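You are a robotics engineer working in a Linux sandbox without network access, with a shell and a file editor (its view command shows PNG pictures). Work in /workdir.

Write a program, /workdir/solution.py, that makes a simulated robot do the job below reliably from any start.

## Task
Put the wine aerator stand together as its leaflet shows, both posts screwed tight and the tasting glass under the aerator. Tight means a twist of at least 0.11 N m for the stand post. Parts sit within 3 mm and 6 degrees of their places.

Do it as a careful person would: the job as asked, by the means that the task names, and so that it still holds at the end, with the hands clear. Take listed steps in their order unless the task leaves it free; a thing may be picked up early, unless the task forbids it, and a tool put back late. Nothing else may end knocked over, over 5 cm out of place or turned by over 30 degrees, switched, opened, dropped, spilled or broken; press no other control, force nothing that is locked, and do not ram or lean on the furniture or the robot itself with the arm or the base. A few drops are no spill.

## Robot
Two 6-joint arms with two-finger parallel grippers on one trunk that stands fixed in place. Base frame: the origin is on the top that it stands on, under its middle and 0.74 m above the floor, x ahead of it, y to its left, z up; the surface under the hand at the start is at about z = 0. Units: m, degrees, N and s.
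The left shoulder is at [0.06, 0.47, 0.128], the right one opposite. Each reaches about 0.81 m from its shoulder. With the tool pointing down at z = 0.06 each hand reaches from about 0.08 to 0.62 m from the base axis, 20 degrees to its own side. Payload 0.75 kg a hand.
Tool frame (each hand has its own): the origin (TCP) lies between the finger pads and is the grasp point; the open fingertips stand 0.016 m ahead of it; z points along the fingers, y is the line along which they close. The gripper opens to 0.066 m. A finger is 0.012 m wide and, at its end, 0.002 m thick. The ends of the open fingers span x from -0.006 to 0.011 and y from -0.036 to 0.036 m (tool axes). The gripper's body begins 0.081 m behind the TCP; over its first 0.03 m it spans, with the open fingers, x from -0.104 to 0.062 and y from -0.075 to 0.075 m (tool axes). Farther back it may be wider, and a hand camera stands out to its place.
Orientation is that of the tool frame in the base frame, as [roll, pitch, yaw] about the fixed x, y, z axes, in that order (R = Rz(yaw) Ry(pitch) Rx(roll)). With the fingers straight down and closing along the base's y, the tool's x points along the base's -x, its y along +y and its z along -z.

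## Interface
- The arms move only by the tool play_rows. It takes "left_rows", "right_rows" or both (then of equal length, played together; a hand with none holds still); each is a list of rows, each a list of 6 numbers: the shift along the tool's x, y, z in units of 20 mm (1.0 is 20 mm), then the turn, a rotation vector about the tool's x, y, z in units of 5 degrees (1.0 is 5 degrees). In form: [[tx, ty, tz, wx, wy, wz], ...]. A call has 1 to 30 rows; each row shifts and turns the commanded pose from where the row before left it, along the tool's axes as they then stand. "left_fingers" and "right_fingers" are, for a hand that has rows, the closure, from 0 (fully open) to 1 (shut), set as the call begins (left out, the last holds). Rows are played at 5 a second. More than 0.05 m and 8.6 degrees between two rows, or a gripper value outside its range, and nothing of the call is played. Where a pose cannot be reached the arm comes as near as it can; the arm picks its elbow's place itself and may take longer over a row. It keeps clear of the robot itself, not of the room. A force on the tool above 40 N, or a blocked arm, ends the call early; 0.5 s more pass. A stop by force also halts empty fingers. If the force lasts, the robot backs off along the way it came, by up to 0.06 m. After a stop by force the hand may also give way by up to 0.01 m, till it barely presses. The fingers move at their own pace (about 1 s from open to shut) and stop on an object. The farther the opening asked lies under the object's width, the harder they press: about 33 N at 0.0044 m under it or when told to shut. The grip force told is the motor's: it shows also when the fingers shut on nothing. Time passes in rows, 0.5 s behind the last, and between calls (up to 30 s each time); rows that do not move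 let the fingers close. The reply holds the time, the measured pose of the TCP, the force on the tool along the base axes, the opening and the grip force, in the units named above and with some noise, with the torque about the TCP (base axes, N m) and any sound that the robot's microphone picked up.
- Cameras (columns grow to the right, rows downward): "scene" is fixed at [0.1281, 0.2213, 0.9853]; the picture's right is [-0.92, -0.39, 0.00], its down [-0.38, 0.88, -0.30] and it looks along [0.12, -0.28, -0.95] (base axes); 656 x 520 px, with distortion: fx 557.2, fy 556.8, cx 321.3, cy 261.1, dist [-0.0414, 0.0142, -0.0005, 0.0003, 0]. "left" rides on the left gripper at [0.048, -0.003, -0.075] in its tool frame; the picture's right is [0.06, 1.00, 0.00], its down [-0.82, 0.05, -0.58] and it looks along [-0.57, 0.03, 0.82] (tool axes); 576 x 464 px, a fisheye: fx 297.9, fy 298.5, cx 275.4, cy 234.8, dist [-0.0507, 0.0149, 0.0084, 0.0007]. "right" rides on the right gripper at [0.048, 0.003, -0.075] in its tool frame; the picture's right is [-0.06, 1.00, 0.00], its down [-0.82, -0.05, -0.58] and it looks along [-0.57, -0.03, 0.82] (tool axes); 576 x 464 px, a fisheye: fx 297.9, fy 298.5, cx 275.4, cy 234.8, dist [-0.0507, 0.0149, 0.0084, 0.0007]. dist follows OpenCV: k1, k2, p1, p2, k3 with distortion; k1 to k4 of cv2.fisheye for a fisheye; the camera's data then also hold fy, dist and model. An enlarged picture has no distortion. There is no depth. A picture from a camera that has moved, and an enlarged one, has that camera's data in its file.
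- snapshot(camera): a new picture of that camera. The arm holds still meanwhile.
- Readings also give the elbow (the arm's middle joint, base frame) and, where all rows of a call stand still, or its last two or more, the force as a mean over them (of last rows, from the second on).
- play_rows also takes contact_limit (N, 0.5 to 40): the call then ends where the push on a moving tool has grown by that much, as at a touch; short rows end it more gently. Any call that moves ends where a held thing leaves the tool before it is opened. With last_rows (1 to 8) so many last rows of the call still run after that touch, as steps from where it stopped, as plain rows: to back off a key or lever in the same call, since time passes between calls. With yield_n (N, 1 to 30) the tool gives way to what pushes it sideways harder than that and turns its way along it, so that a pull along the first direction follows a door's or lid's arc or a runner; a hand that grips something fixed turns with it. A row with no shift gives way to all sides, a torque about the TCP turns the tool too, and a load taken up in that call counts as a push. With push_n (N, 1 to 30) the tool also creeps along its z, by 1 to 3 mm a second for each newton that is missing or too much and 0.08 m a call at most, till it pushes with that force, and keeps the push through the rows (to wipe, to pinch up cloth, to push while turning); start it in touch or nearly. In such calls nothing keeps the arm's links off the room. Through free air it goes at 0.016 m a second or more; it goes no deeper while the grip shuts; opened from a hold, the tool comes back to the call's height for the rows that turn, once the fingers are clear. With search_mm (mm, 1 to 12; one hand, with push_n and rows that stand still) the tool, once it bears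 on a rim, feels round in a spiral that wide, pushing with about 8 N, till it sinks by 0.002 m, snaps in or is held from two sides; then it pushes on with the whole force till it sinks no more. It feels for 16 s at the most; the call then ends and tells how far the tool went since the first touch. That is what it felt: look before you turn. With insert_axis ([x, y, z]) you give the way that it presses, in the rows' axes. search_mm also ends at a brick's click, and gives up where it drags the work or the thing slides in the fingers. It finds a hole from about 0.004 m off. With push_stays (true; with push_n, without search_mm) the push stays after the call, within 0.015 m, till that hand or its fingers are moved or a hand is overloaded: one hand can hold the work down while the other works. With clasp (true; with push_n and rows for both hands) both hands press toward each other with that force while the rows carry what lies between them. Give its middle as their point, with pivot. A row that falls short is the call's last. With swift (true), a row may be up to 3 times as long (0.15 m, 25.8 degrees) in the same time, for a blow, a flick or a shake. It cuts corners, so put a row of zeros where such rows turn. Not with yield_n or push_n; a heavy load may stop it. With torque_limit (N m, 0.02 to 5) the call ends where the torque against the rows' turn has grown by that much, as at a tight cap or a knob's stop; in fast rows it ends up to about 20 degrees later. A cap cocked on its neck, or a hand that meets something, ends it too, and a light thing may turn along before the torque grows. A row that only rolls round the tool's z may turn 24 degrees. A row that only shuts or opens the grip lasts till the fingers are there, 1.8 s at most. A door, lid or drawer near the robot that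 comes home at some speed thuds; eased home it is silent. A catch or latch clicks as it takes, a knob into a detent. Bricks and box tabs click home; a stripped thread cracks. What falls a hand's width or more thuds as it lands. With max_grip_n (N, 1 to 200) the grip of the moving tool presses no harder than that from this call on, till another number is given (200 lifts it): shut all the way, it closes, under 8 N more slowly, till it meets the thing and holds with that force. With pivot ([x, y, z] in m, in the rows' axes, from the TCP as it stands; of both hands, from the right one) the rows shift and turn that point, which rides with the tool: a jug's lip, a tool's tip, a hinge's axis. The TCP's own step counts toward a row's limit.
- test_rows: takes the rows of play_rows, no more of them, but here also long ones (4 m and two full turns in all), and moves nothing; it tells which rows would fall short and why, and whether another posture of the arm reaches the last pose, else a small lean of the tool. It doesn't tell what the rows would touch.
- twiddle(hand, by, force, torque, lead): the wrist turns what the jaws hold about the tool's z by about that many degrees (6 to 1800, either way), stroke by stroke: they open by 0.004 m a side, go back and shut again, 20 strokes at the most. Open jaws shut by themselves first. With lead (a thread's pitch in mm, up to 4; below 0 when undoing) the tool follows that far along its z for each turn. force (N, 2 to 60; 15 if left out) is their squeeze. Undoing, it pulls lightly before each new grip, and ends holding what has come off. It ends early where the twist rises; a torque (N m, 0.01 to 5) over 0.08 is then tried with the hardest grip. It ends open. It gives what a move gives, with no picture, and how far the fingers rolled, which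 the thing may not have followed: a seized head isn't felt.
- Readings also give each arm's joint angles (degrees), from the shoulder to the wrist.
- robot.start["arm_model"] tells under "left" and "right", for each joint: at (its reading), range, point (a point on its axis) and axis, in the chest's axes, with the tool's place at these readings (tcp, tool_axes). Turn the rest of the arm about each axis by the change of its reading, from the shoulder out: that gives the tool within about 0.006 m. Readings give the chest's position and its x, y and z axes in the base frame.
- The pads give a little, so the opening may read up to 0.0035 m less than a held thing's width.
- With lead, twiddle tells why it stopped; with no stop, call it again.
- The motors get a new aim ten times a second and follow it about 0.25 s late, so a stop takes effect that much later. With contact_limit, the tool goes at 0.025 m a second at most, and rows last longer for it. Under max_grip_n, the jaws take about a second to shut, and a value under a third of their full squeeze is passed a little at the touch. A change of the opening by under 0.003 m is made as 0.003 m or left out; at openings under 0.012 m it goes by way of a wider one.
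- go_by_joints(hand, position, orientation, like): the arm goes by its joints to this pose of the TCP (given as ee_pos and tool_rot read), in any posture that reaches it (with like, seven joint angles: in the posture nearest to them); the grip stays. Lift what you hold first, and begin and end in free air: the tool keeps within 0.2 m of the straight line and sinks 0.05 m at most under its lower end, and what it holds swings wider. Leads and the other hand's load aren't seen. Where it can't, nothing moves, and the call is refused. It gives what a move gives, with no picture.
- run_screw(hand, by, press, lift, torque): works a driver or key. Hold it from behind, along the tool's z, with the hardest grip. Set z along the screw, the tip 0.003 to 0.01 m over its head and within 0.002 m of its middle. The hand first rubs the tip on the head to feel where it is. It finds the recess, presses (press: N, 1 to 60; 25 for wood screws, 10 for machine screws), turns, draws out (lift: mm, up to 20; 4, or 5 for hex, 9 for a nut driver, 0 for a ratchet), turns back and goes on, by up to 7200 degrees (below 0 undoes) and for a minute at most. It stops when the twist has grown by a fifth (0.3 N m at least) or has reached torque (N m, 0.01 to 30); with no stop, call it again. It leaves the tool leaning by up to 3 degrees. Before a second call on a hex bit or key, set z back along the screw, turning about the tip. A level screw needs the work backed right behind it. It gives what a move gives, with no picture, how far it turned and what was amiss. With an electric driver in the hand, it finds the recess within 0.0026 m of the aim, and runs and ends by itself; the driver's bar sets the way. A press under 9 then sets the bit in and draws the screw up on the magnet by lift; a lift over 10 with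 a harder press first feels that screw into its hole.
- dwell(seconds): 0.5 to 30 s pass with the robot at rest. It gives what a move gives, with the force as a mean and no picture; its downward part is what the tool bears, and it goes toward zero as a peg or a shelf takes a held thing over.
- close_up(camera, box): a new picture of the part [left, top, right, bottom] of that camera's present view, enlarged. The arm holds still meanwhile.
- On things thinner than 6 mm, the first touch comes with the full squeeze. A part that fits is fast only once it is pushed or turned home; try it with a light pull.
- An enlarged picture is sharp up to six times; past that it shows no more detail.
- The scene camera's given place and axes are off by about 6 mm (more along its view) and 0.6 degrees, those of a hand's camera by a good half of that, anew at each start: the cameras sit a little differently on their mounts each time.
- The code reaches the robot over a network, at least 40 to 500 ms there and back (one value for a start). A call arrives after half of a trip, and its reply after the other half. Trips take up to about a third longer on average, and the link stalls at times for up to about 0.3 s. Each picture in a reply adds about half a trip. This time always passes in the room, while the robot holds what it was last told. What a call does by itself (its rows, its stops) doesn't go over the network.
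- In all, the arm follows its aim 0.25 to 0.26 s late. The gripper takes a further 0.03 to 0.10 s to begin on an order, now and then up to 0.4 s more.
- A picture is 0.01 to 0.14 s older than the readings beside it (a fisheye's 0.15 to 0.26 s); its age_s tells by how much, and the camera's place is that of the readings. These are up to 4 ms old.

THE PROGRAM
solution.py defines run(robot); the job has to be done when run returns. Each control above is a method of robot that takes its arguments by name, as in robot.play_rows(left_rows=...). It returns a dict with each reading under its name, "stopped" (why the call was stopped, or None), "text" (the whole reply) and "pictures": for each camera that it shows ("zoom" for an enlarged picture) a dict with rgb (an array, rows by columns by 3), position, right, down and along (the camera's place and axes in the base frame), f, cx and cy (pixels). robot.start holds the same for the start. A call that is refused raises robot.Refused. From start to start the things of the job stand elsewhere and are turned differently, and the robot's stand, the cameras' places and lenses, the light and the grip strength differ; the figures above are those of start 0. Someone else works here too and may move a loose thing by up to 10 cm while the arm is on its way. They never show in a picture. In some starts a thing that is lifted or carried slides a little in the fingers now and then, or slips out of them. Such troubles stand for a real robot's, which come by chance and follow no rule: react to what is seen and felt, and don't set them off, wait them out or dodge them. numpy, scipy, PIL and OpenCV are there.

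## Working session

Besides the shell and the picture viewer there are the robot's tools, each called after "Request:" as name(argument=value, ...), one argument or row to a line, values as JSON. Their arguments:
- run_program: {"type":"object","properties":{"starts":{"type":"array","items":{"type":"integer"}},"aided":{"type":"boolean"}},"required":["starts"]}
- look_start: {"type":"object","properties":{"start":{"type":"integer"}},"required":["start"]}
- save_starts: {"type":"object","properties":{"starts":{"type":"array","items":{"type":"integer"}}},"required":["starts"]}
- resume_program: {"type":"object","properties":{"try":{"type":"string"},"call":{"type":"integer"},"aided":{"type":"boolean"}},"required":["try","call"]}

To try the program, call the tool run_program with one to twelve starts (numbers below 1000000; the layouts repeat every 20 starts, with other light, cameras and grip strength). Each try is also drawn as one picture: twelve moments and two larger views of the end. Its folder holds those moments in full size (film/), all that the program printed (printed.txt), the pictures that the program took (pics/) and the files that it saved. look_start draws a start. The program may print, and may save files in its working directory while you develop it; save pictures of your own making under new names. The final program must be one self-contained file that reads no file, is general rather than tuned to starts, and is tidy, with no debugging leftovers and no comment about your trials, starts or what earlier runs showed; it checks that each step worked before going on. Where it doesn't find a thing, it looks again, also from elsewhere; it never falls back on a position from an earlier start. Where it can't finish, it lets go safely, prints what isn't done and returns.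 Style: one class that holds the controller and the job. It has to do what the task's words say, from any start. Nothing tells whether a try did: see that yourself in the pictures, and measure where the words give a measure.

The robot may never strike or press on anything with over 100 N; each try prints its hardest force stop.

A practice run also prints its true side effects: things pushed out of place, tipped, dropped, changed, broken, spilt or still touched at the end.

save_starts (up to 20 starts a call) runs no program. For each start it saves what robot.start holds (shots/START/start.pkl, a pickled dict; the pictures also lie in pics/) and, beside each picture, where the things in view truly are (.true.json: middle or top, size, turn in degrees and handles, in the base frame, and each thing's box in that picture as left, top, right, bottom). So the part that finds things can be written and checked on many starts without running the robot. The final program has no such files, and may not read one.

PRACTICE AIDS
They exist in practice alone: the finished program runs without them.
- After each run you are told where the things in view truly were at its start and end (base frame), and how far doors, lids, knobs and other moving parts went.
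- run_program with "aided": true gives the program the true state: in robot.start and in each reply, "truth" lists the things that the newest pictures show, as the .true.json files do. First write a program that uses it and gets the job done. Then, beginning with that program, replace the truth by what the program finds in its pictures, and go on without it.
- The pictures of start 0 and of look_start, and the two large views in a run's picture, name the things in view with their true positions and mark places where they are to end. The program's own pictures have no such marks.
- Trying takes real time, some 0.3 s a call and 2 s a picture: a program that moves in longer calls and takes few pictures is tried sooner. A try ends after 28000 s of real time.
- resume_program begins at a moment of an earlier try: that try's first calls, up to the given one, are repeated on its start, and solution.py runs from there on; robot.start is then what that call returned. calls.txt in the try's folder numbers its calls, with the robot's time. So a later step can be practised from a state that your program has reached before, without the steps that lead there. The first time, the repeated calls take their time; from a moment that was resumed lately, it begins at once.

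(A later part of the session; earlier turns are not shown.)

View /workdir/v/scene0.png

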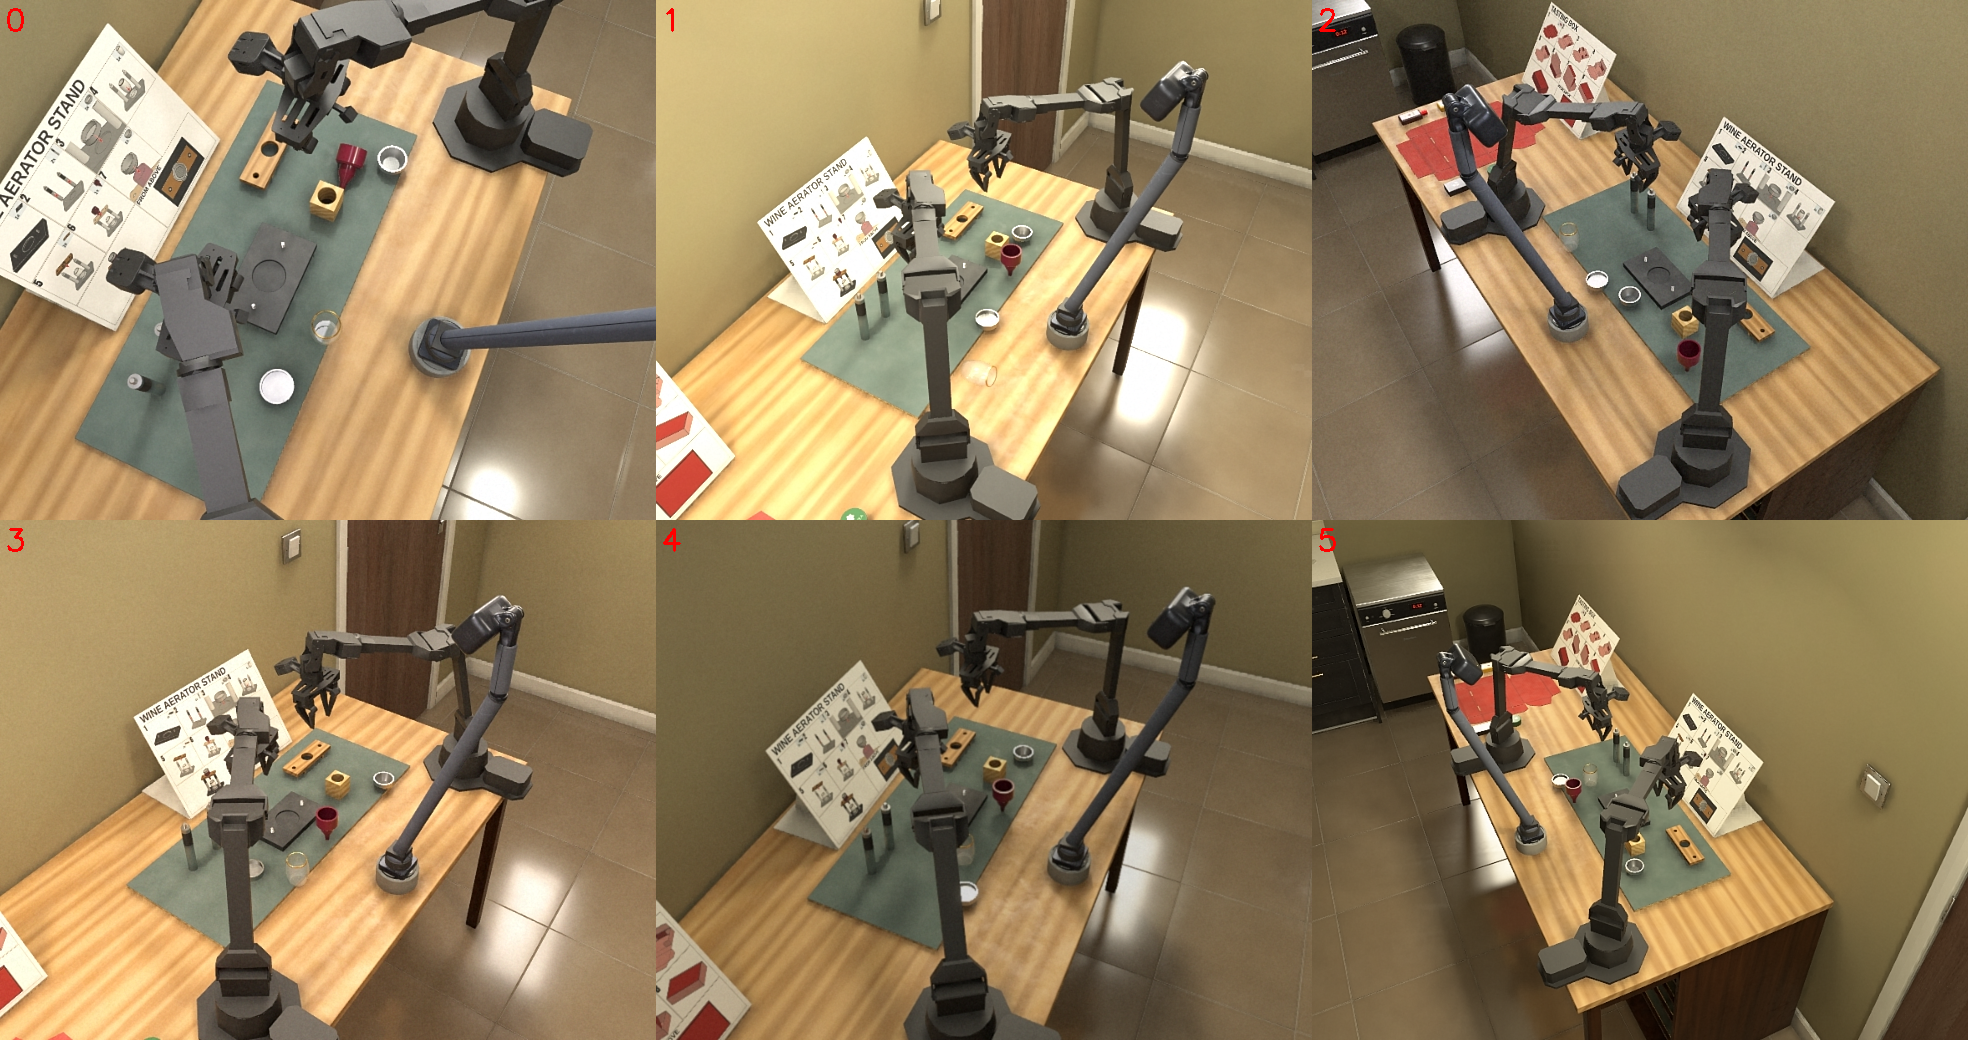

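View /workdir/v/scene6.png

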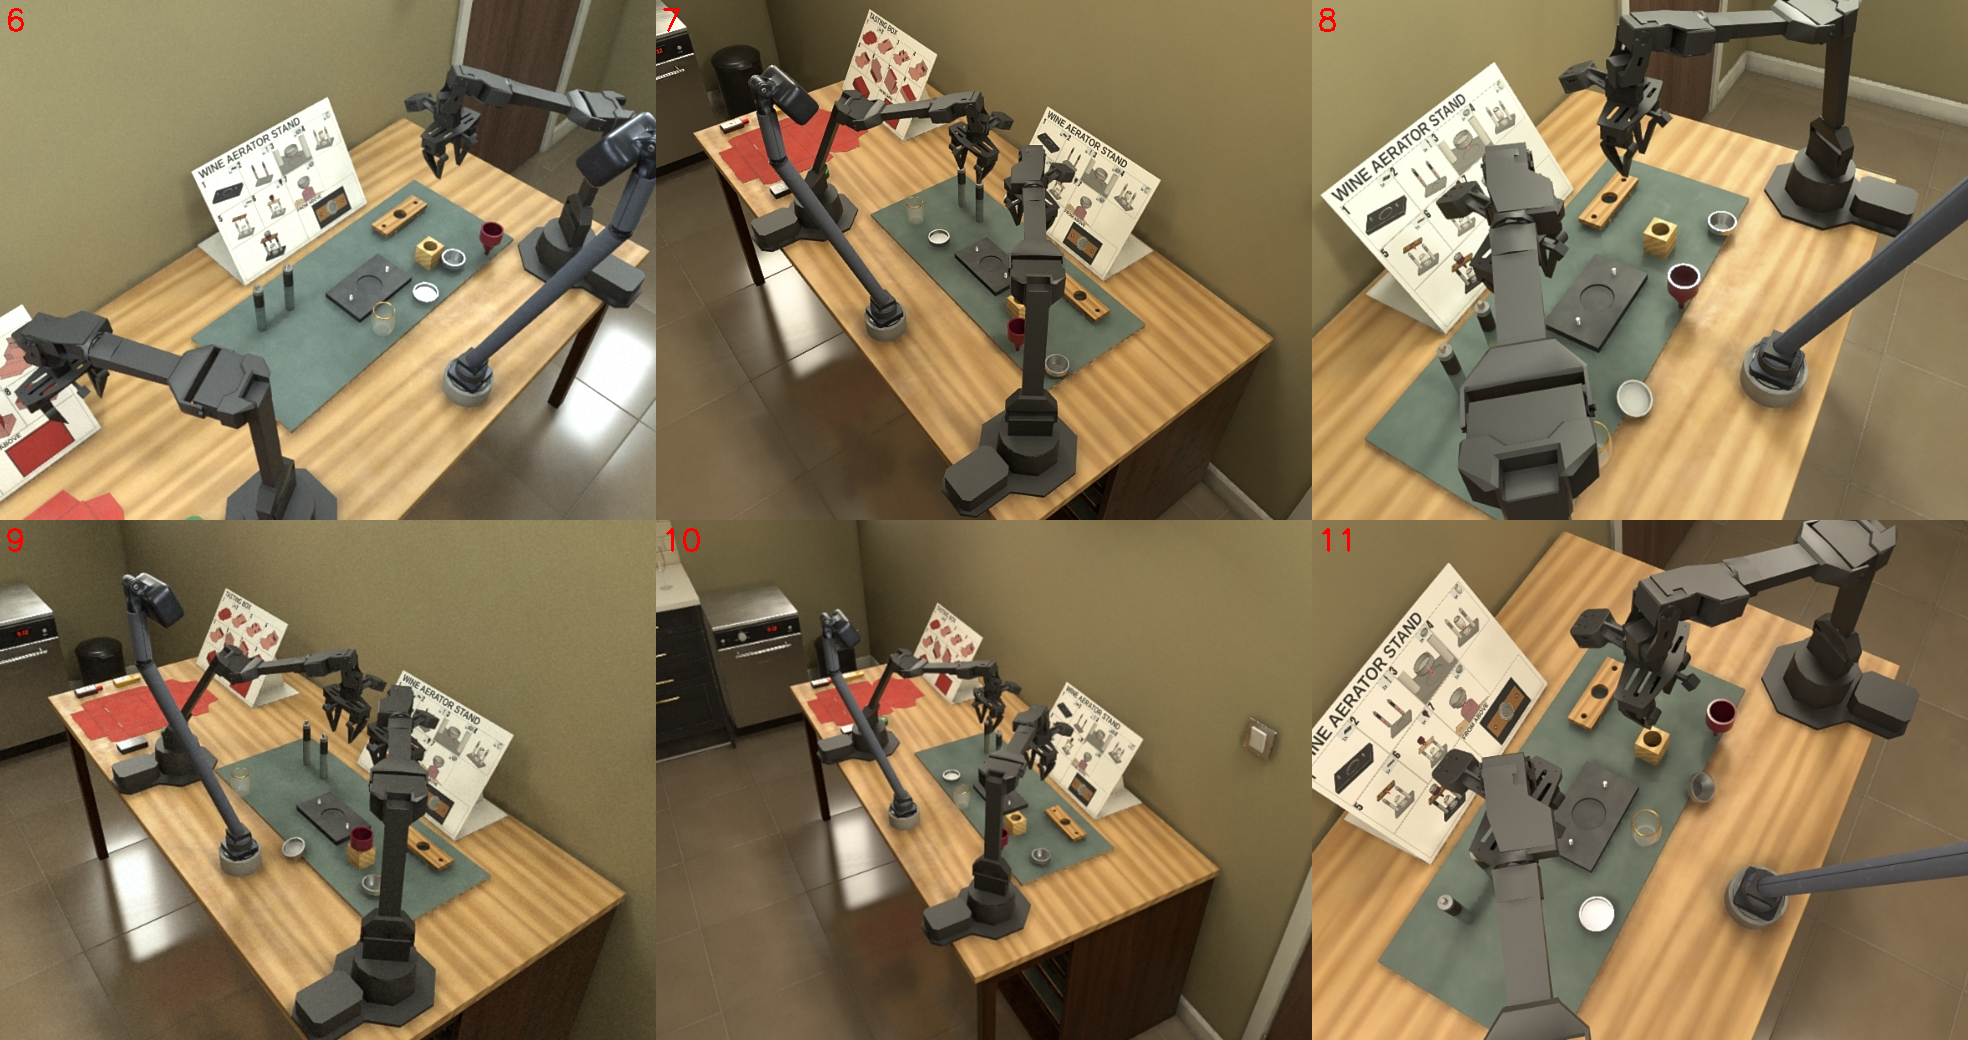

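View /workdir/v/scene12.png

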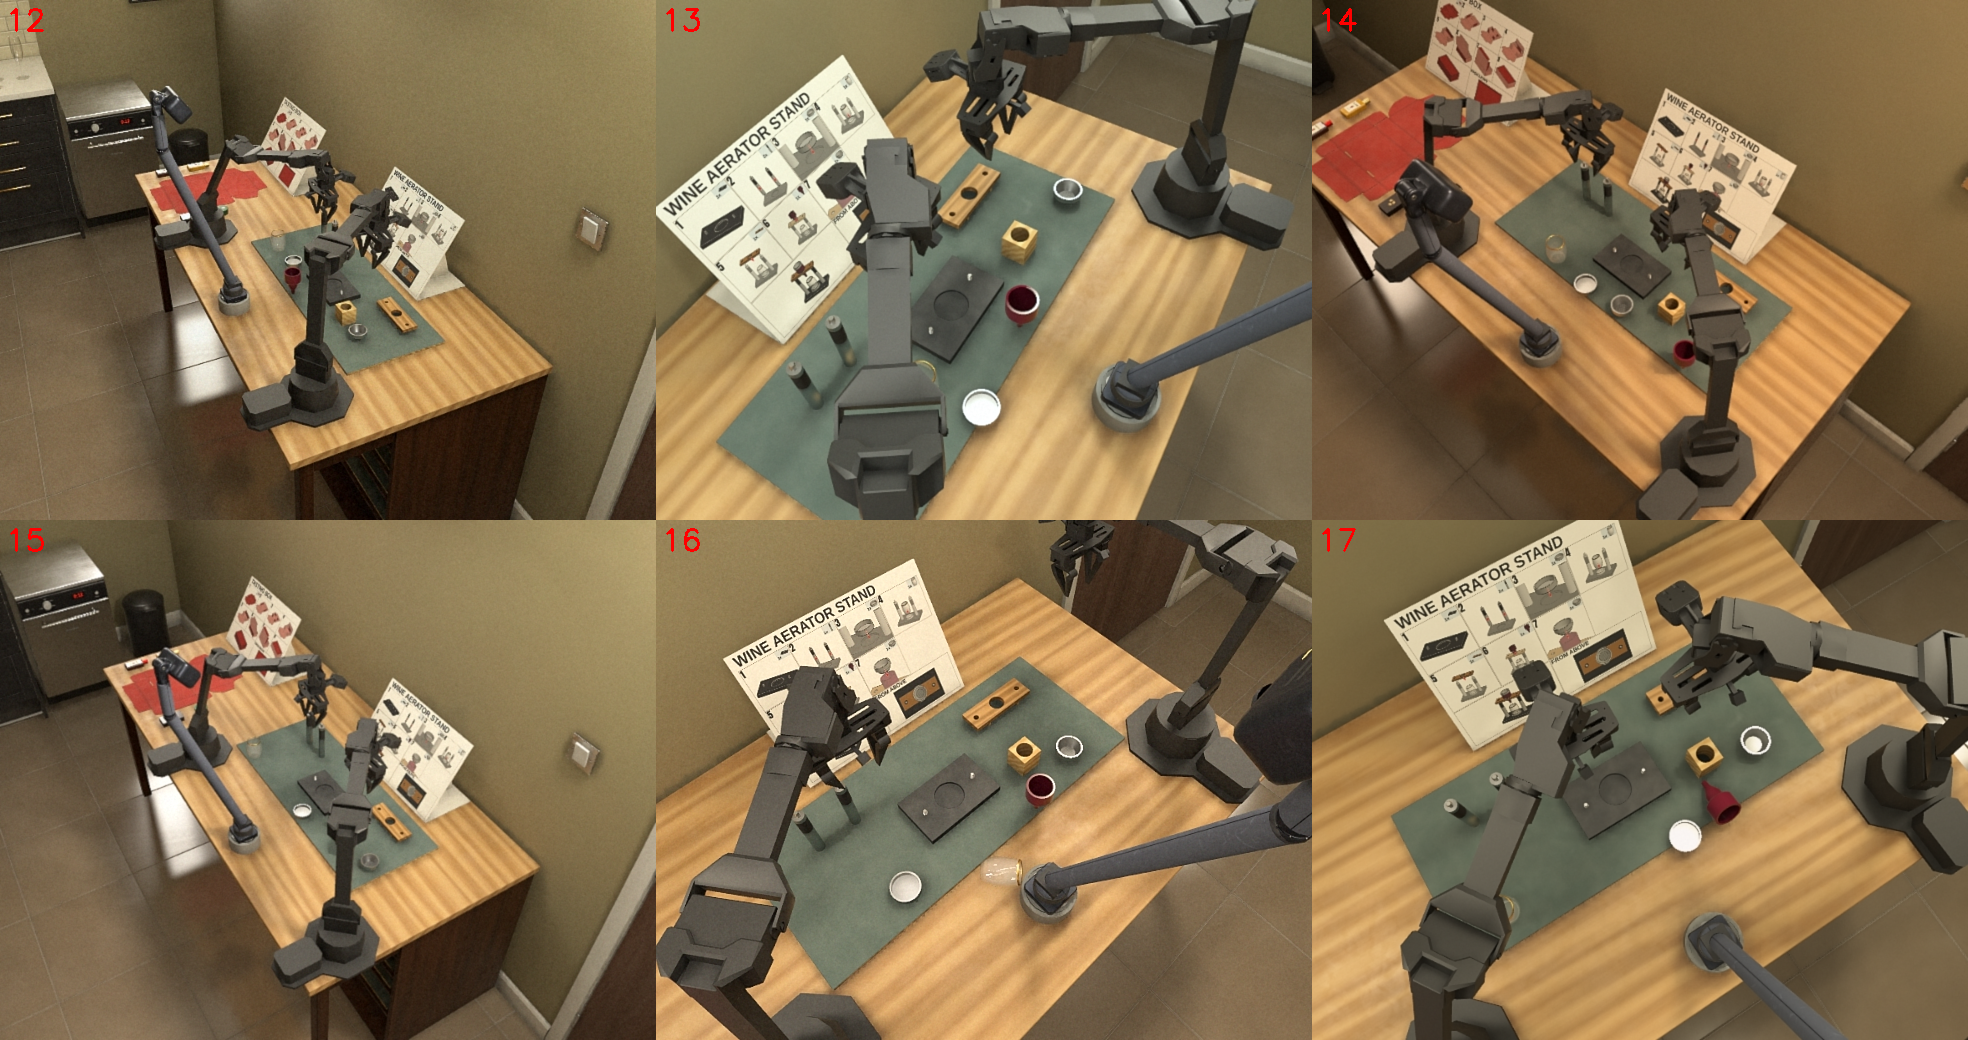

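```bash
cd /workdir; cat > solution.py <<'E'
import numpy as np
def run(robot):
    print(robot.start.keys())
    print(robot.start.get('truth'))
    print([m for m in dir(robot) if not m.startswith('_')])
    for box in ([185,90,375,290],[185,140,285,220],[260,100,360,180],[215,195,305,275],[280,150,370,230],[320,245,420,325],[240,255,320,335],[365,190,445,250],[405,215,515,305],[355,290,415,345]):
        r=robot.close_up(camera='scene',box=box)
        print(r['text']); print({k:v for k,v in r['pictures']['zoom'].items() if k!='rgb'}, r['pictures']['zoom']['rgb'].shape)
E
```

```text
(no output)
```

Request:
run_program(
  starts=[6],
  aided=true,
)

```text
start 6: the program ran to its end; ended at 3 s after 10 calls; force stops 0; side effects: none; picture: runs/003_start6/film.png
truly, at the start (base frame, m): steel drip dish middle [0.216, -0.126, 0.018], turned 126.0 degrees; stemless tasting glass middle [0.22, 0.02, 0.046], turned 84.0 degrees; oak bridge middle [0.429, -0.28, 0.026], turned -90.0 degrees; wine aerator middle [0.196, -0.34, 0.053], turned 131.0 degrees; sediment strainer middle [0.234, -0.251, 0.023], turned 2.0 degrees; stand post middle [0.414, 0.12, 0.084], turned -90.0 degrees; stand post middle [0.414, 0.205, 0.084], turned -90.0 degrees; tasting box leaflet middle [0.552, 0.81, 0.133], turned -90.0 degrees; sealed tea tin middle [0.154, 0.595, 0.011], turned -90.0 degrees; slate stand base middle [0.324, -0.05, 0.024], turned -90.0 degrees; aerator stand work board middle [0.344, -0.05, 0.031], turned -90.0 degrees
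truly, at the end (base frame, m): steel drip dish middle [0.216, -0.126, 0.018], turned 126.0 degrees; stemless tasting glass middle [0.22, 0.02, 0.046], turned 84.0 degrees; oak bridge middle [0.429, -0.28, 0.026], turned -90.0 degrees; wine aerator middle [0.196, -0.34, 0.053], turned 131.0 degrees; sediment strainer middle [0.234, -0.251, 0.023], turned 2.0 degrees; stand post middle [0.414, 0.12, 0.084], turned -90.0 degrees; stand post middle [0.414, 0.205, 0.084], turned -90.0 degrees; tasting box leaflet middle [0.552, 0.81, 0.133], turned -90.0 degrees; sealed tea tin middle [0.154, 0.595, 0.011], turned -90.0 degrees; slate stand base middle [0.324, -0.05, 0.024], turned -90.0 degrees; aerator stand work board middle [0.344, -0.05, 0.031], turned -90.0 degrees
'along': array([ 0.4899, -0.4741, -0.7316]), 'f': 4356.4, 'cx': 888.8, 'cy': 787.6, 'age_s': 0.097} (521, 656, 3)
6.48 times; it has an f, cx and cy of its own
{'position': array([-0.3484,  0.7527,  1.2179]), 'right': array([-0.6954, -0.7186,  0.    ]), 'down': array([-0.5258,  0.5087, -0.6817]), 'along': array([ 0.4899, -0.4741, -0.7316]), 'f': 4356.4, 'cx': 401.5, 'cy': 1047.3, 'age_s': 0.048} (521, 656, 3)
6.50 times; it has an f, cx and cy of its own
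{'position': array([-0.3484,  0.7527,  1.2179]), 'right': array([-0.6954, -0.7186,  0.    ]), 'down': array([-0.5258,  0.5087, -0.6817]), 'along': array([ 0.4899, -0.4741, -0.7316]), 'f': 4370.0, 'cx': 727.3, 'cy': 430.4, 'age_s': 0.045} (521, 656, 3)
6.50 times; it has an f, cx and cy of its own
{'position': array([-0.3484,  0.7527,  1.2179]), 'right': array([-0.6954, -0.7186,  0.    ]), 'down': array([-0.5258,  0.5087, -0.6817]), 'along': array([ 0.4899, -0.4741, -0.7316]), 'f': 4365.5, 'cx': 303.9, 'cy': 722.8, 'age_s': 0.052} (521, 656, 3)
6.50 times; it has an f, cx and cy of its own
{'position': array([-0.3484,  0.7527,  1.2179]), 'right': array([-0.6954, -0.7186,  0.    ]), 'down': array([-0.5258,  0.5087, -0.6817]), 'along': array([ 0.4899, -0.4741, -0.7316]), 'f': 4370.0, 'cx': 11.0, 'cy': 104.5, 'age_s': 0.05} (521, 656, 3)
6.50 times; it has an f, cx and cy of its own
{'position': array([-0.3484,  0.7527,  1.2179]), 'right': array([-0.6954, -0.7186,  0.    ]), 'down': array([-0.5258,  0.5087, -0.6817]), 'along': array([ 0.4899, -0.4741, -0.7316]), 'f': 4365.5, 'cx': 596.8, 'cy': 39.6, 'age_s': 0.077} (521, 656, 3)
8.18 times; it has an f, cx and cy of its own
{'position': array([-0.3484,  0.7527,  1.2179]), 'right': array([-0.6954, -0.7186,  0.    ]), 'down': array([-0.5258,  0.5087, -0.6817]), 'along': array([ 0.4899, -0.4741, -0.7316]), 'f': 5497.3, 'cx': -357.9, 'cy': 597.3, 'age_s': 0.074} (521, 656, 3)
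5.77 times; it has an f, cx and cy of its own
{'position': array([-0.3484,  0.7527,  1.2179]), 'right': array([-0.6954, -0.7186,  0.    ]), 'down': array([-0.5258,  0.5087, -0.6817]), 'along': array([ 0.4899, -0.4741, -0.7316]), 'f': 3875.5, 'cx': -473.8, 'cy': 266.6, 'age_s': 0.052} (521, 656, 3)
9.43 times; it has an f, cx and cy of its own
{'position': array([-0.3484,  0.7527,  1.2179]), 'right': array([-0.6954, -0.7186,  0.    ]), 'down': array([-0.5258,  0.5087, -0.6817]), 'along': array([ 0.4899, -0.4741, -0.7316]), 'f': 6339.6, 'cx': -273.7, 'cy': -272.8, 'age_s': 0.039} (521, 656, 3)
```

```bash
cd /workdir; ls -R runs/003_start6; head -c 5000 runs/003_start6/printed.txt; cat > m.py <<'E'
import sys,numpy as np
from PIL import Image
def montage(files,out,cols=3,scale=1.0):
    ims=[Image.open(f).convert('RGB') if isinstance(f,str) else Image.fromarray(f) for f in files]
    w=max(i.width for i in ims);h=max(i.height for i in ims)
    rows=(len(ims)+cols-1)//cols
    M=Image.new('RGB',(w*cols,h*rows))
    for k,i in enumerate(ims): M.paste(i,((k%cols)*w,(k//cols)*h))
    if scale!=1: M=M.resize((int(M.width*scale),int(M.height*scale)),Image.LANCZOS)
    M.save(out)
if __name__=='__main__':
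    montage(sys.argv[4:],sys.argv[1],int(sys.argv[2]),float(sys.argv[3]))
E
f=($(ls runs/003_start6/pics/*zoom*.png)); python3 m.py v/a.png 2 1 ${f[@]:1:4}; python3 m.py v/b.png 3 1 ${f[0]} ${f[@]:5:5}
```

```text
runs/003_start6:
calls.txt
film
film.png
pics
printed.txt
solution.py

runs/003_start6/film:
00_0s.png
01_0s.png
02_0s.png
03_0s.png
04_0s.png
05_0s.png
06_3s.png
07_3s.png
08_3s.png
09_3s.png
10_3s.png
11_3s.png

runs/003_start6/pics:
000_left.json
000_left.png
000_right.json
000_right.png
000_scene.json
000_scene.png
001_zoom.json
001_zoom.png
002_zoom.json
002_zoom.png
003_zoom.json
003_zoom.png
004_zoom.json
004_zoom.png
005_zoom.json
005_zoom.png
006_zoom.json
006_zoom.png
007_zoom.json
007_zoom.png
008_zoom.json
008_zoom.png
009_zoom.json
009_zoom.png
010_zoom.json
010_zoom.png
dict_keys(['stopped', 'text', 'time', 'left_ee_pos', 'left_tool_rot', 'left_ft_force', 'left_ft_torque', 'left_finger_gap', 'left_finger_force', 'left_joint angles', 'left_elbow', 'right_ee_pos', 'right_tool_rot', 'right_ft_force', 'right_ft_torque', 'right_finger_gap', 'right_finger_force', 'right_joint angles', 'right_elbow', 'chest position', 'chest axes', 'truth', 'pictures', 'arm_model'])
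[{'name': 'steel drip dish', 'centre': [0.216, -0.126, 0.018], 'size': [0.058, 0.058, 0.016], 'yaw': 126.0, 'tilt': 0, 'foot_top_z': [0.01, 0.026]}, {'name': 'stemless tasting glass', 'centre': [0.22, 0.02, 0.046], 'size': [0.056, 0.055, 0.072], 'yaw': 84.0, 'tilt': 0, 'foot_top_z': [0.01, 0.082]}, {'name': 'oak bridge', 'centre': [0.429, -0.28, 0.026], 'size': [0.16, 0.052, 0.012], 'yaw': -90.0, 'tilt': 0, 'foot_top_z': [0.02, 0.032]}, {'name': 'wine aerator', 'centre': [0.196, -0.34, 0.053], 'size': [0.054, 0.054, 0.085], 'yaw': 131.0, 'tilt': 0, 'foot_top_z': [0.01, 0.095]}, {'name': 'sediment strainer', 'centre': [0.234, -0.251, 0.023], 'size': [0.056, 0.056, 0.026], 'yaw': 2.0, 'tilt': 0, 'foot_top_z': [0.01, 0.036]}, {'name': 'stand post', 'centre': [0.414, 0.12, 0.084], 'size': [0.022, 0.022, 0.147], 'yaw': -90.0, 'tilt': 0, 'foot_top_z': [0.01, 0.157]}, {'name': 'stand post', 'centre': [0.414, 0.205, 0.084], 'size': [0.022, 0.022, 0.147], 'yaw': -90.0, 'tilt': 0, 'foot_top_z': [0.01, 0.157]}, {'name': 'tasting box leaflet', 'centre': [0.552, 0.81, 0.133], 'size': [0.42, 0.193, 0.265], 'yaw': -90.0, 'tilt': 0, 'foot_top_z': [0.0, 0.265]}, {'name': 'sealed tea tin', 'centre': [0.154, 0.595, 0.011], 'size': [0.05, 0.05, 0.022], 'yaw': -90.0, 'tilt': 0, 'foot_top_z': [0.0, 0.022]}, {'name': 'slate stand base', 'centre': [0.324, -0.05, 0.024], 'size': [0.18, 0.11, 0.028], 'yaw': -90.0, 'tilt': 0, 'foot_top_z': [0.01, 0.038]}, {'name': 'aerator stand work board', 'centre': [0.344, -0.05, 0.031], 'size': [0.77, 0.33, 0.062], 'yaw': -90.0, 'tilt': 0, 'foot_top_z': [0.0, 0.062]}]
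['Refused', 'start']
2.59 times; it has an f, cx and cy of its own
{'position': array([-0.3484,  0.7527,  1.2179]), 'right': array([-0.6954, -0.7186,  0.    ]), 'down': array([-0.5258,  0.5087, -0.6817]), 'along': array([ 0.4899, -0.4741, -0.7316]), 'f': 1742.9, 'cx': 435.7, 'cy': 445.7, 'age_s': 0.1} (521, 656, 3)
6.48 times; it has an f, cx and cy of its own
{'position': array([-0.3484,  0.7527,  1.2179]), 'right': array([-0.6954, -0.7186,  0.    ]), 'down': array([-0.5258,  0.5087, -0.6817]), 'along': array([ 0.4899, -0.4741, -0.7316]), 'f': 4356.4, 'cx': 888.8, 'cy': 787.6, 'age_s': 0.097} (521, 656, 3)
6.48 times; it has an f, cx and cy of its own
{'position': array([-0.3484,  0.7527,  1.2179]), 'right': array([-0.6954, -0.7186,  0.    ]), 'down': array([-0.5258,  0.5087, -0.6817]), 'along': array([ 0.4899, -0.4741, -0.7316]), 'f': 4356.4, 'cx': 401.5, 'cy': 1047.3, 'age_s': 0.048} (521, 656, 3)
6.50 times; it has an f, cx and cy of its own
{'position': array([-0.3484,  0.7527,  1.2179]), 'right': array([-0.6954, -0.7186,  0.    ]), 'down': array([-0.5258,  0.5087, -0.6817]), 'along': array([ 0.4899, -0.4741, -0.7316]), 'f': 4370.0, 'cx': 727.3, 'cy': 430.4, 'age_s': 0.045} (521, 656, 3)
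6.50 times; it has an f, cx and cy of its own
{'position': array([-0.3484,  0.7527,  1.2179]), 'right': array([-0.6954, -0.7186,  0.    ]), 'down': array([-0.5258,  0.5087, -0.6817]), 'along': array([ 0.4899, -0.4741, -0.7316]), 'f': 4365.5, 'cx': 303.9, 'cy': 722.8, 'age_s': 0.052} (521, 656, 3)
6.50 times; it has an f, cx and cy of its own
{'position': array([-0.3484,  0.7527,  1.2179]), 'right': array([-0.6954, -0.7186,  0.    ]), 'down': array([-0.5258,  0.5087, -0.6817]), 'along': array([ 0.4899, -0.4741, -0.7316]), 'f': 4370.0, 'cx': 11.0, 'cy': 104.5, 'age_s': 0.05} (521, 656, 3)
6.50 times; it has an f, cx and cy of its own
{'position': array([-0.3484,  0.7527,  1.2179]), 'right': array([-0.6954, -0.7186,  0.    ]), 'down': array([-0.5258,  0.5087, -0.6817]), 'along': array([ 0.4899, -0.4741, -0.7316]), 'f': 4365.5, 'cx': 596.8, 'cy': 39.6, 'age_s': 0.077} (521, 656, 3)
8.18 times; it has an f, cx and cy of its own
{'position': array([-0.3484,  0.7527,  1.2179]), 'right': array([-0.6954, -0.7186,  0.    ]), 'down': array([-0.5258,  0.5087, -0.6817]), 'along': array([ 0.4899, -0.4741, -0.7316]), 'f': 5497.3, 'cx': -357.9, 'cy': 597.3, 'age_s': 0.074} (521, 656, 3)
5.77 times; it has an f, cx and cy of its own
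{'position': array([-0.3484,  0.7527,  1.2179]), 'right': array([-0.6954, -0.7186,  0.    ]), 'down': array([-0.5258,  0.5087, -0.6817]), 'along': array([ 0.4899, -0.4741, -0.7316]), 'f': 3875.5, 'cx': -473.8, 'cy': 266.6, 'age_s': 0.052} (521, 656, 3)
9.43 times; it has an f, cx and cy of its own
{'position': array([-0.3484,  0.7527,  1.2179]), 'right': array([-0.6954, -0.7186,  0.    ]), 'down': array([-0.5258,  0.5087, -0.6817]), 'along': array([ 0.4899, -0.4741, -0.7316]), 'f': 6339.6, 'cx': -273.7, 'cy': -272.8, 'age_s': 0.039} (521, 656,
```

View /workdir/v/a.png

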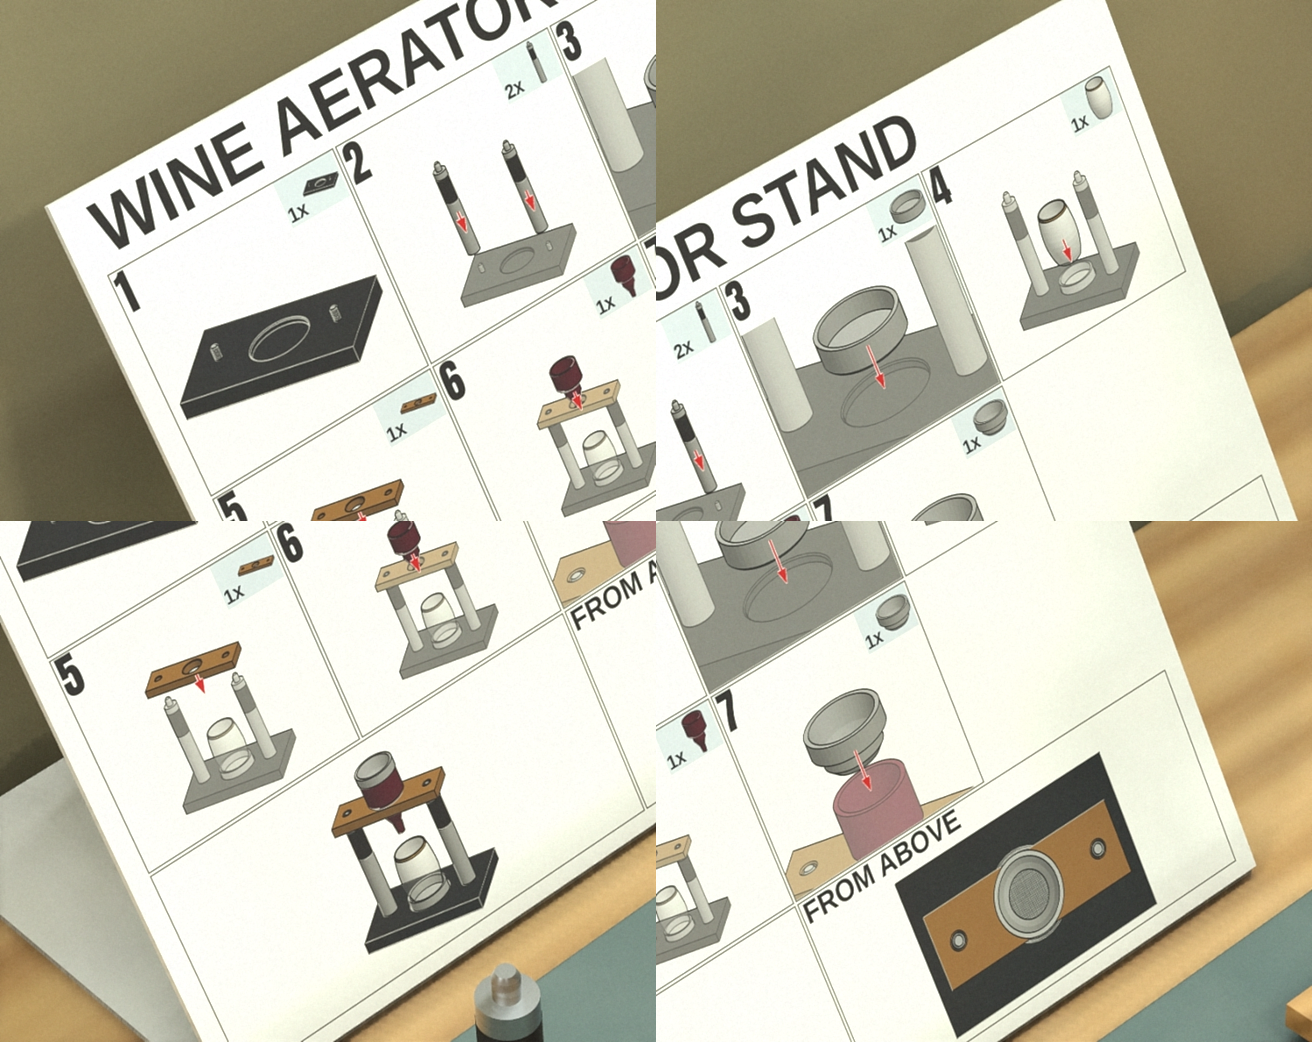

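View /workdir/v/b.png

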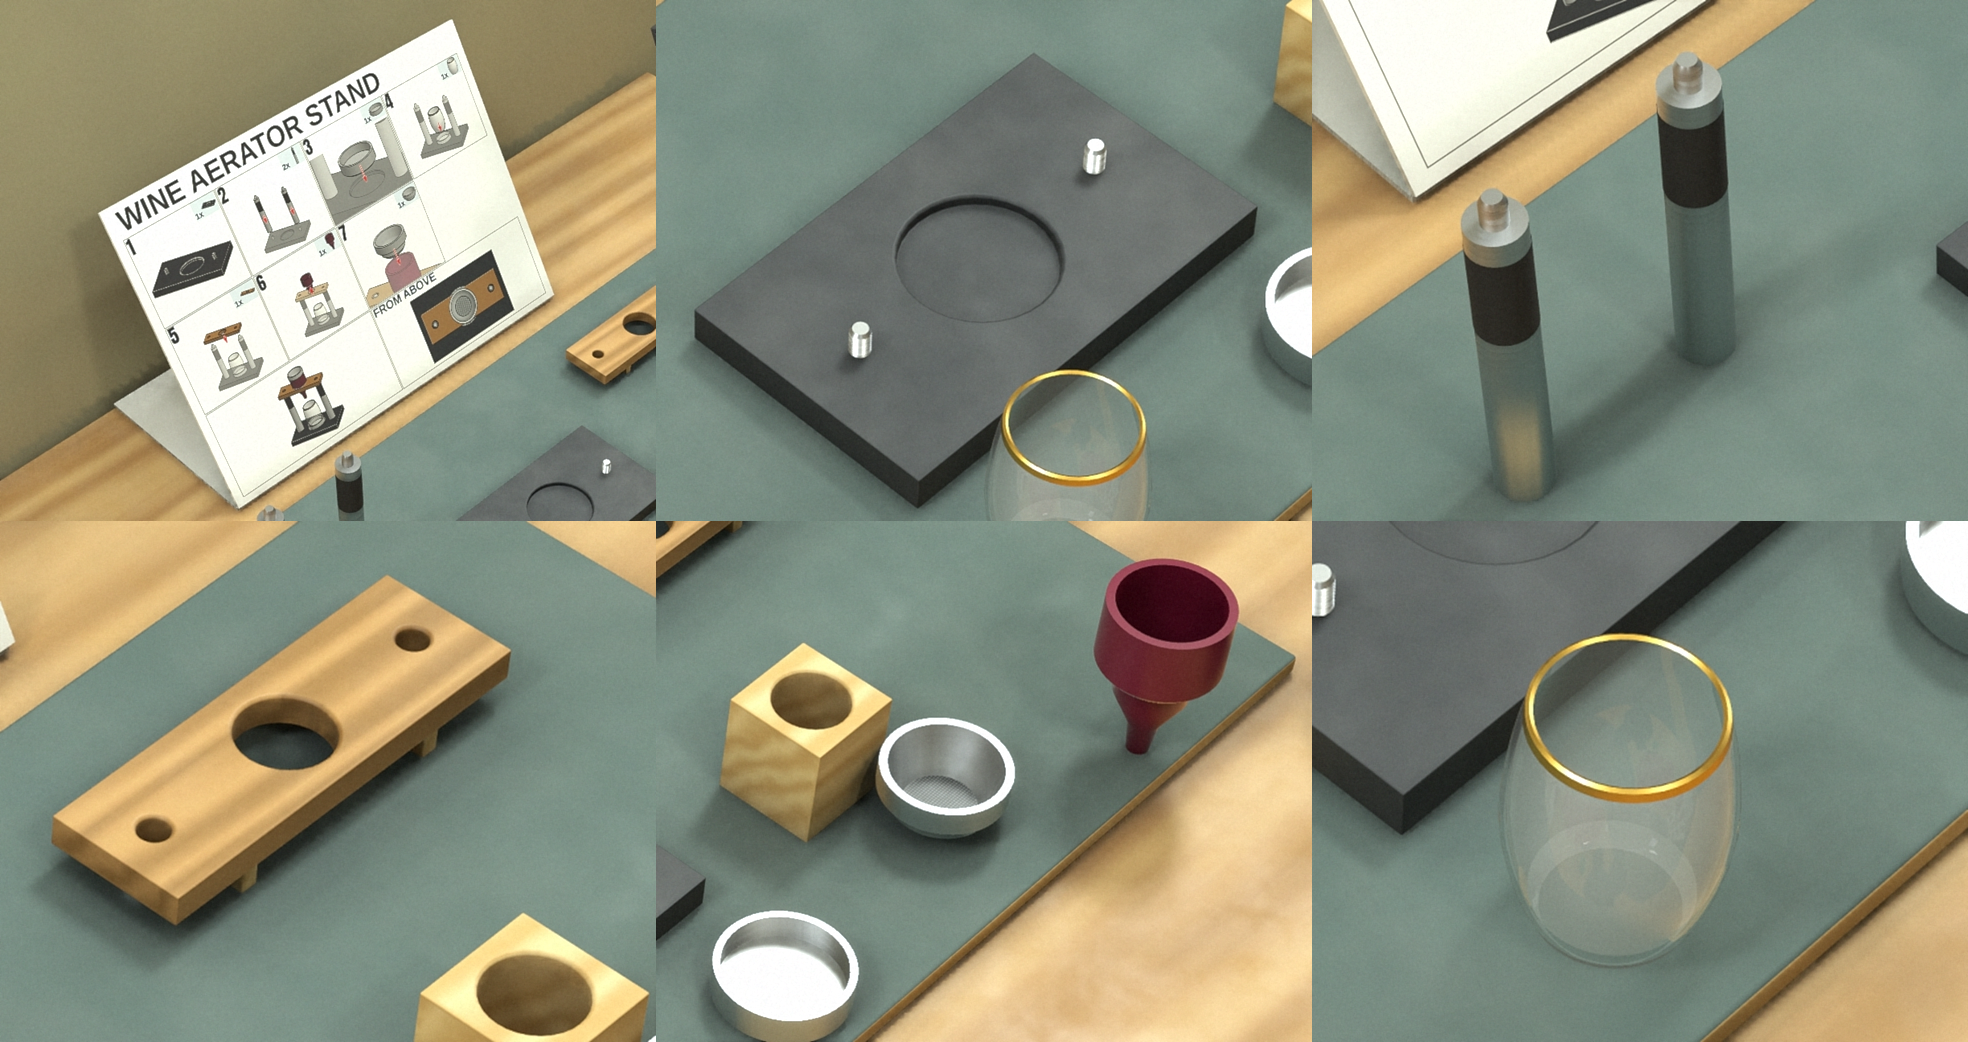

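```bash
cd /workdir; cat > solution.py <<'E'
import numpy as np, pickle, time
from scipy.spatial.transform import Rotation as Rot
def pose(r,h):
    T=np.eye(4);T[:3,:3]=Rot.from_euler('xyz',r[h+'_tool_rot'],degrees=True).as_matrix();T[:3,3]=r[h+'_ee_pos'];return T
def mk(p,yaw=0,pitch=0,roll=0):
    T=np.eye(4);T[:3,:3]=Rot.from_euler('xyz',[roll,pitch,yaw],degrees=True).as_matrix()@np.diag([-1,1,-1.]);T[:3,3]=p;return T
def rows(A,B,step=0.025,ang=7):
    d=B[:3,3]-A[:3,3]; w=Rot.from_matrix(A[:3,:3].T@B[:3,:3]).as_rotvec()
    n=int(max(1,np.ceil(np.linalg.norm(d)/step),np.ceil(np.degrees(np.linalg.norm(w))/ang)))
    out=[];R=A[:3,:3]
    for i in range(n):
        out.append(list(R.T@d/n/0.02)+list(np.degrees(w)/n/5)); R=R@Rot.from_rotvec(w/n).as_matrix()
    return out
def run(robot):
    r=robot.start; log=[]
    cmd={h:pose(r,h) for h in('left','right')}
    def go(h,T,**k):
        t=time.time()
        r=robot.play_rows(**{h+'_rows':rows(cmd[h],T)},**k); cmd[h]=T
        P=pose(r,h)
        print(h,'t',r['time'],'err mm',np.round((P[:3,3]-T[:3,3])*1e3,1),'deg',np.round(Rot.from_matrix(P[:3,:3]@T[:3,:3].T).as_rotvec(degrees=True),2),r[h+'_ft_force'],r[h+'_ft_torque'],list(r['pictures']),r['stopped'],round(time.time()-t,1))
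        return r
    r=go('right',mk([0.3,-0.35,0.28])); print(r['text']); print(r.keys())
    r=go('left',mk([0.3,0.0,0.22]))
    r=robot.dwell(seconds=1); print(r['text'])
    r=robot.snapshot(camera='left'); print(r['text'],r.keys())
    for d in ([0,0,0],[0.002,0,0],[0.002,0,0],[0.002,0,0],[0.002,0,0],[0.002,0,0],[-0.002,0,0],[-0.002,0,0],[-0.002,0,0],[-0.002,0,0],[-0.002,0,0],[0,0,-0.002],[0,0,-0.002],[0,0,-0.002],[0,0,-0.002],[0,0,0.002],[0,0,0.002],[0,0,0.002],[0,0,0.002],[0,0,0.002]):
        T=cmd['left'].copy();T[:3,3]+=d
        print(d);r=go('left',T);print('   ',r['left_ee_pos'],r['left_joint angles'])
    r=go('left',mk([0.32,0.0,0.12]))
    r=robot.close_up(camera='left',box=[100,0,450,280]);print(r['text'],{k:v for k,v in r['pictures']['zoom'].items() if k!='rgb'}, r['pictures']['zoom']['rgb'].shape)
    print(robot.test_rows(left_rows=rows(cmd['left'],mk([0.2,-0.3,0.1]))))
E
```

```text
(no output)
```

Request:
run_program(
  starts=[3],
)

```text
start 3: the program ran to its end; ended at 32 s after 27 calls; force stops 0; side effects: none; picture: runs/004_start3/film.png
truly, at the start (base frame, m): steel drip dish middle [0.288, 0.186, 0.018], turned 96.0 degrees; stemless tasting glass middle [0.183, 0.145, 0.046], turned 70.0 degrees; oak bridge middle [0.429, -0.23, 0.026], turned -90.0 degrees; wine aerator middle [0.206, -0.009, 0.053], turned -123.0 degrees; sediment strainer middle [0.197, -0.265, 0.023], turned -153.0 degrees; stand post middle [0.414, 0.17, 0.084], turned -90.0 degrees; stand post middle [0.414, 0.255, 0.084], turned -90.0 degrees; slate stand base middle [0.324, 0.0, 0.024], turned -90.0 degrees; aerator stand work board middle [0.344, 0.0, 0.031], turned -90.0 degrees; aerator stand leaflet middle [0.632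, -0.084, 0.133], turned -92.0 degrees
truly, at the end (base frame, m): steel drip dish middle [0.288, 0.186, 0.018], turned 96.0 degrees; stemless tasting glass middle [0.183, 0.145, 0.046], turned 70.0 degrees; oak bridge middle [0.429, -0.23, 0.026], turned -90.0 degrees; wine aerator middle [0.206, -0.009, 0.053], turned -123.0 degrees; sediment strainer middle [0.197, -0.265, 0.023], turned -153.0 degrees; stand post middle [0.414, 0.17, 0.084], turned -90.0 degrees; stand post middle [0.414, 0.255, 0.084], turned -90.0 degrees; slate stand base middle [0.324, 0.0, 0.024], turned -90.0 degrees; aerator stand work board middle [0.344, 0.0, 0.031], turned -90.0 degrees; aerator stand leaflet middle [0.632, -0.084, 0.133], turned -92.0 degrees
0.1] [8.0, -14.7, 5.1] [0.07, 0.1, -0.08] [] None 0.5
    [0.2995, 0.0001, 0.209] [63.0, 42.9, 0.0, 27.3, -0.1, 110.6, 62.8]
[0, 0, -0.002]
left t 21.1 err mm [ -0.3  -0.1 -10.1] deg [ 0.8  0.3 -0.1] [8.2, -16.6, 5.0] [0.08, 0.1, -0.09] [] None 0.5
    [0.2997, -0.0001, 0.2059] [63.0, 42.5, 0.0, 28.7, -0.1, 109.7, 62.8]
[0, 0, -0.002]
left t 22.2 err mm [-0.4 -0.1 -9.6] deg [ 0.8  0.2 -0.1] [7.7, -16.2, 4.8] [0.08, 0.09, -0.07] [] None 0.5
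    [0.2996, -0.0001, 0.2044] [63.0, 42.1, 0.0, 29.7, -0.1, 109.0, 62.8]
[0, 0, -0.002]
left t 23.2 err mm [-0.4  0.  -9.4] deg [ 0.8  0.2 -0.1] [9.4, -16.8, 6.1] [0.09, 0.08, -0.07] [] None 0.5
    [0.2996, 0.0, 0.2026] [63.0, 41.7, 0.0, 30.9, -0.1, 108.2, 62.8]
[0, 0, 0.002]
left t 24.2 err mm [ -1.1   1.1 -11.1] deg [ 1.1  0.4 -0.1] [-0.7, 1.7, -3.9] [-0.09, -0.02, -0.07] [] None 0.7
    [0.2989, 0.0011, 0.2029] [63.0, 41.8, 0.0, 30.6, -0.1, 108.8, 62.8]
[0, 0, 0.002]
left t 25.5 err mm [ -1.3   1.8 -10.5] deg [ 1.1  0.4 -0.2] [-1.7, 2.8, -5.3] [-0.11, 0.01, -0.07] [] None 0.5
    [0.2987, 0.0018, 0.2055] [63.1, 41.9, 0.0, 30.0, -0.1, 109.3, 62.8]
[0, 0, 0.002]
left t 26.5 err mm [-1.5  1.8 -8.7] deg [ 0.9  0.3 -0.2] [-1.5, 4.3, -4.8] [-0.08, -0.02, -0.08] [] None 0.5
    [0.2985, 0.0018, 0.2093] [63.1, 42.0, 0.0, 29.0, -0.1, 110.0, 62.8]
[0, 0, 0.002]
left t 27.6 err mm [-1.5  1.8 -5.6] deg [ 0.5  0.1 -0.2] [-4.5, 8.5, -4.7] [-0.14, -0.06, -0.08] [] None 0.5
    [0.2985, 0.0018, 0.2144] [63.1, 42.2, 0.0, 27.5, -0.1, 110.8, 62.8]
[0, 0, 0.002]
left t 28.7 err mm [-1.8  2.2 -2. ] deg [ 0.2 -0.1 -0.2] [-5.9, 10.9, -4.8] [-0.11, -0.01, -0.08] [] None 0.5
    [0.2982, 0.0022, 0.22] [63.1, 42.6, 0.0, 25.7, -0.1, 111.9, 62.8]
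left t 30.6 err mm [-3.   0.8 -1.8] deg [ 0.2 -0.1 -0.1] [3.9, -8.6, 2.5] [0.07, 0.05, 0.04] [] None 1.0
1.02 times; it has an f, cx and cy of its own {'position': array([ 0.2693, -0.0024,  0.1926]), 'right': array([-0.0595,  0.9983,  0.0041]), 'down': array([0.8168, 0.0464, 0.5752]), 'along': array([ 0.574 ,  0.0375, -0.818 ]), 'f': 303.4, 'cx': 288.8, 'cy': 453.9, 'age_s': 0.195} (576, 576, 3)
{'stopped': None, 'text': 'left hand would fall short: row 3, 4, 5, 6, 7, 8, 9, 10, 11, 12, 13 (row 3: the arm is stretched; short by 0.012 m and 0.0 degrees; no clear posture reaches the last pose from here)', 'left hand would fall short': 'row 3, 4, 5, 6, 7, 8, 9, 10, 11, 12, 13 (row 3: the arm is stretched; short by 0.012 m and 0.0 degrees; no clear posture reaches the last pose from here)', 'pictures': {}}
```

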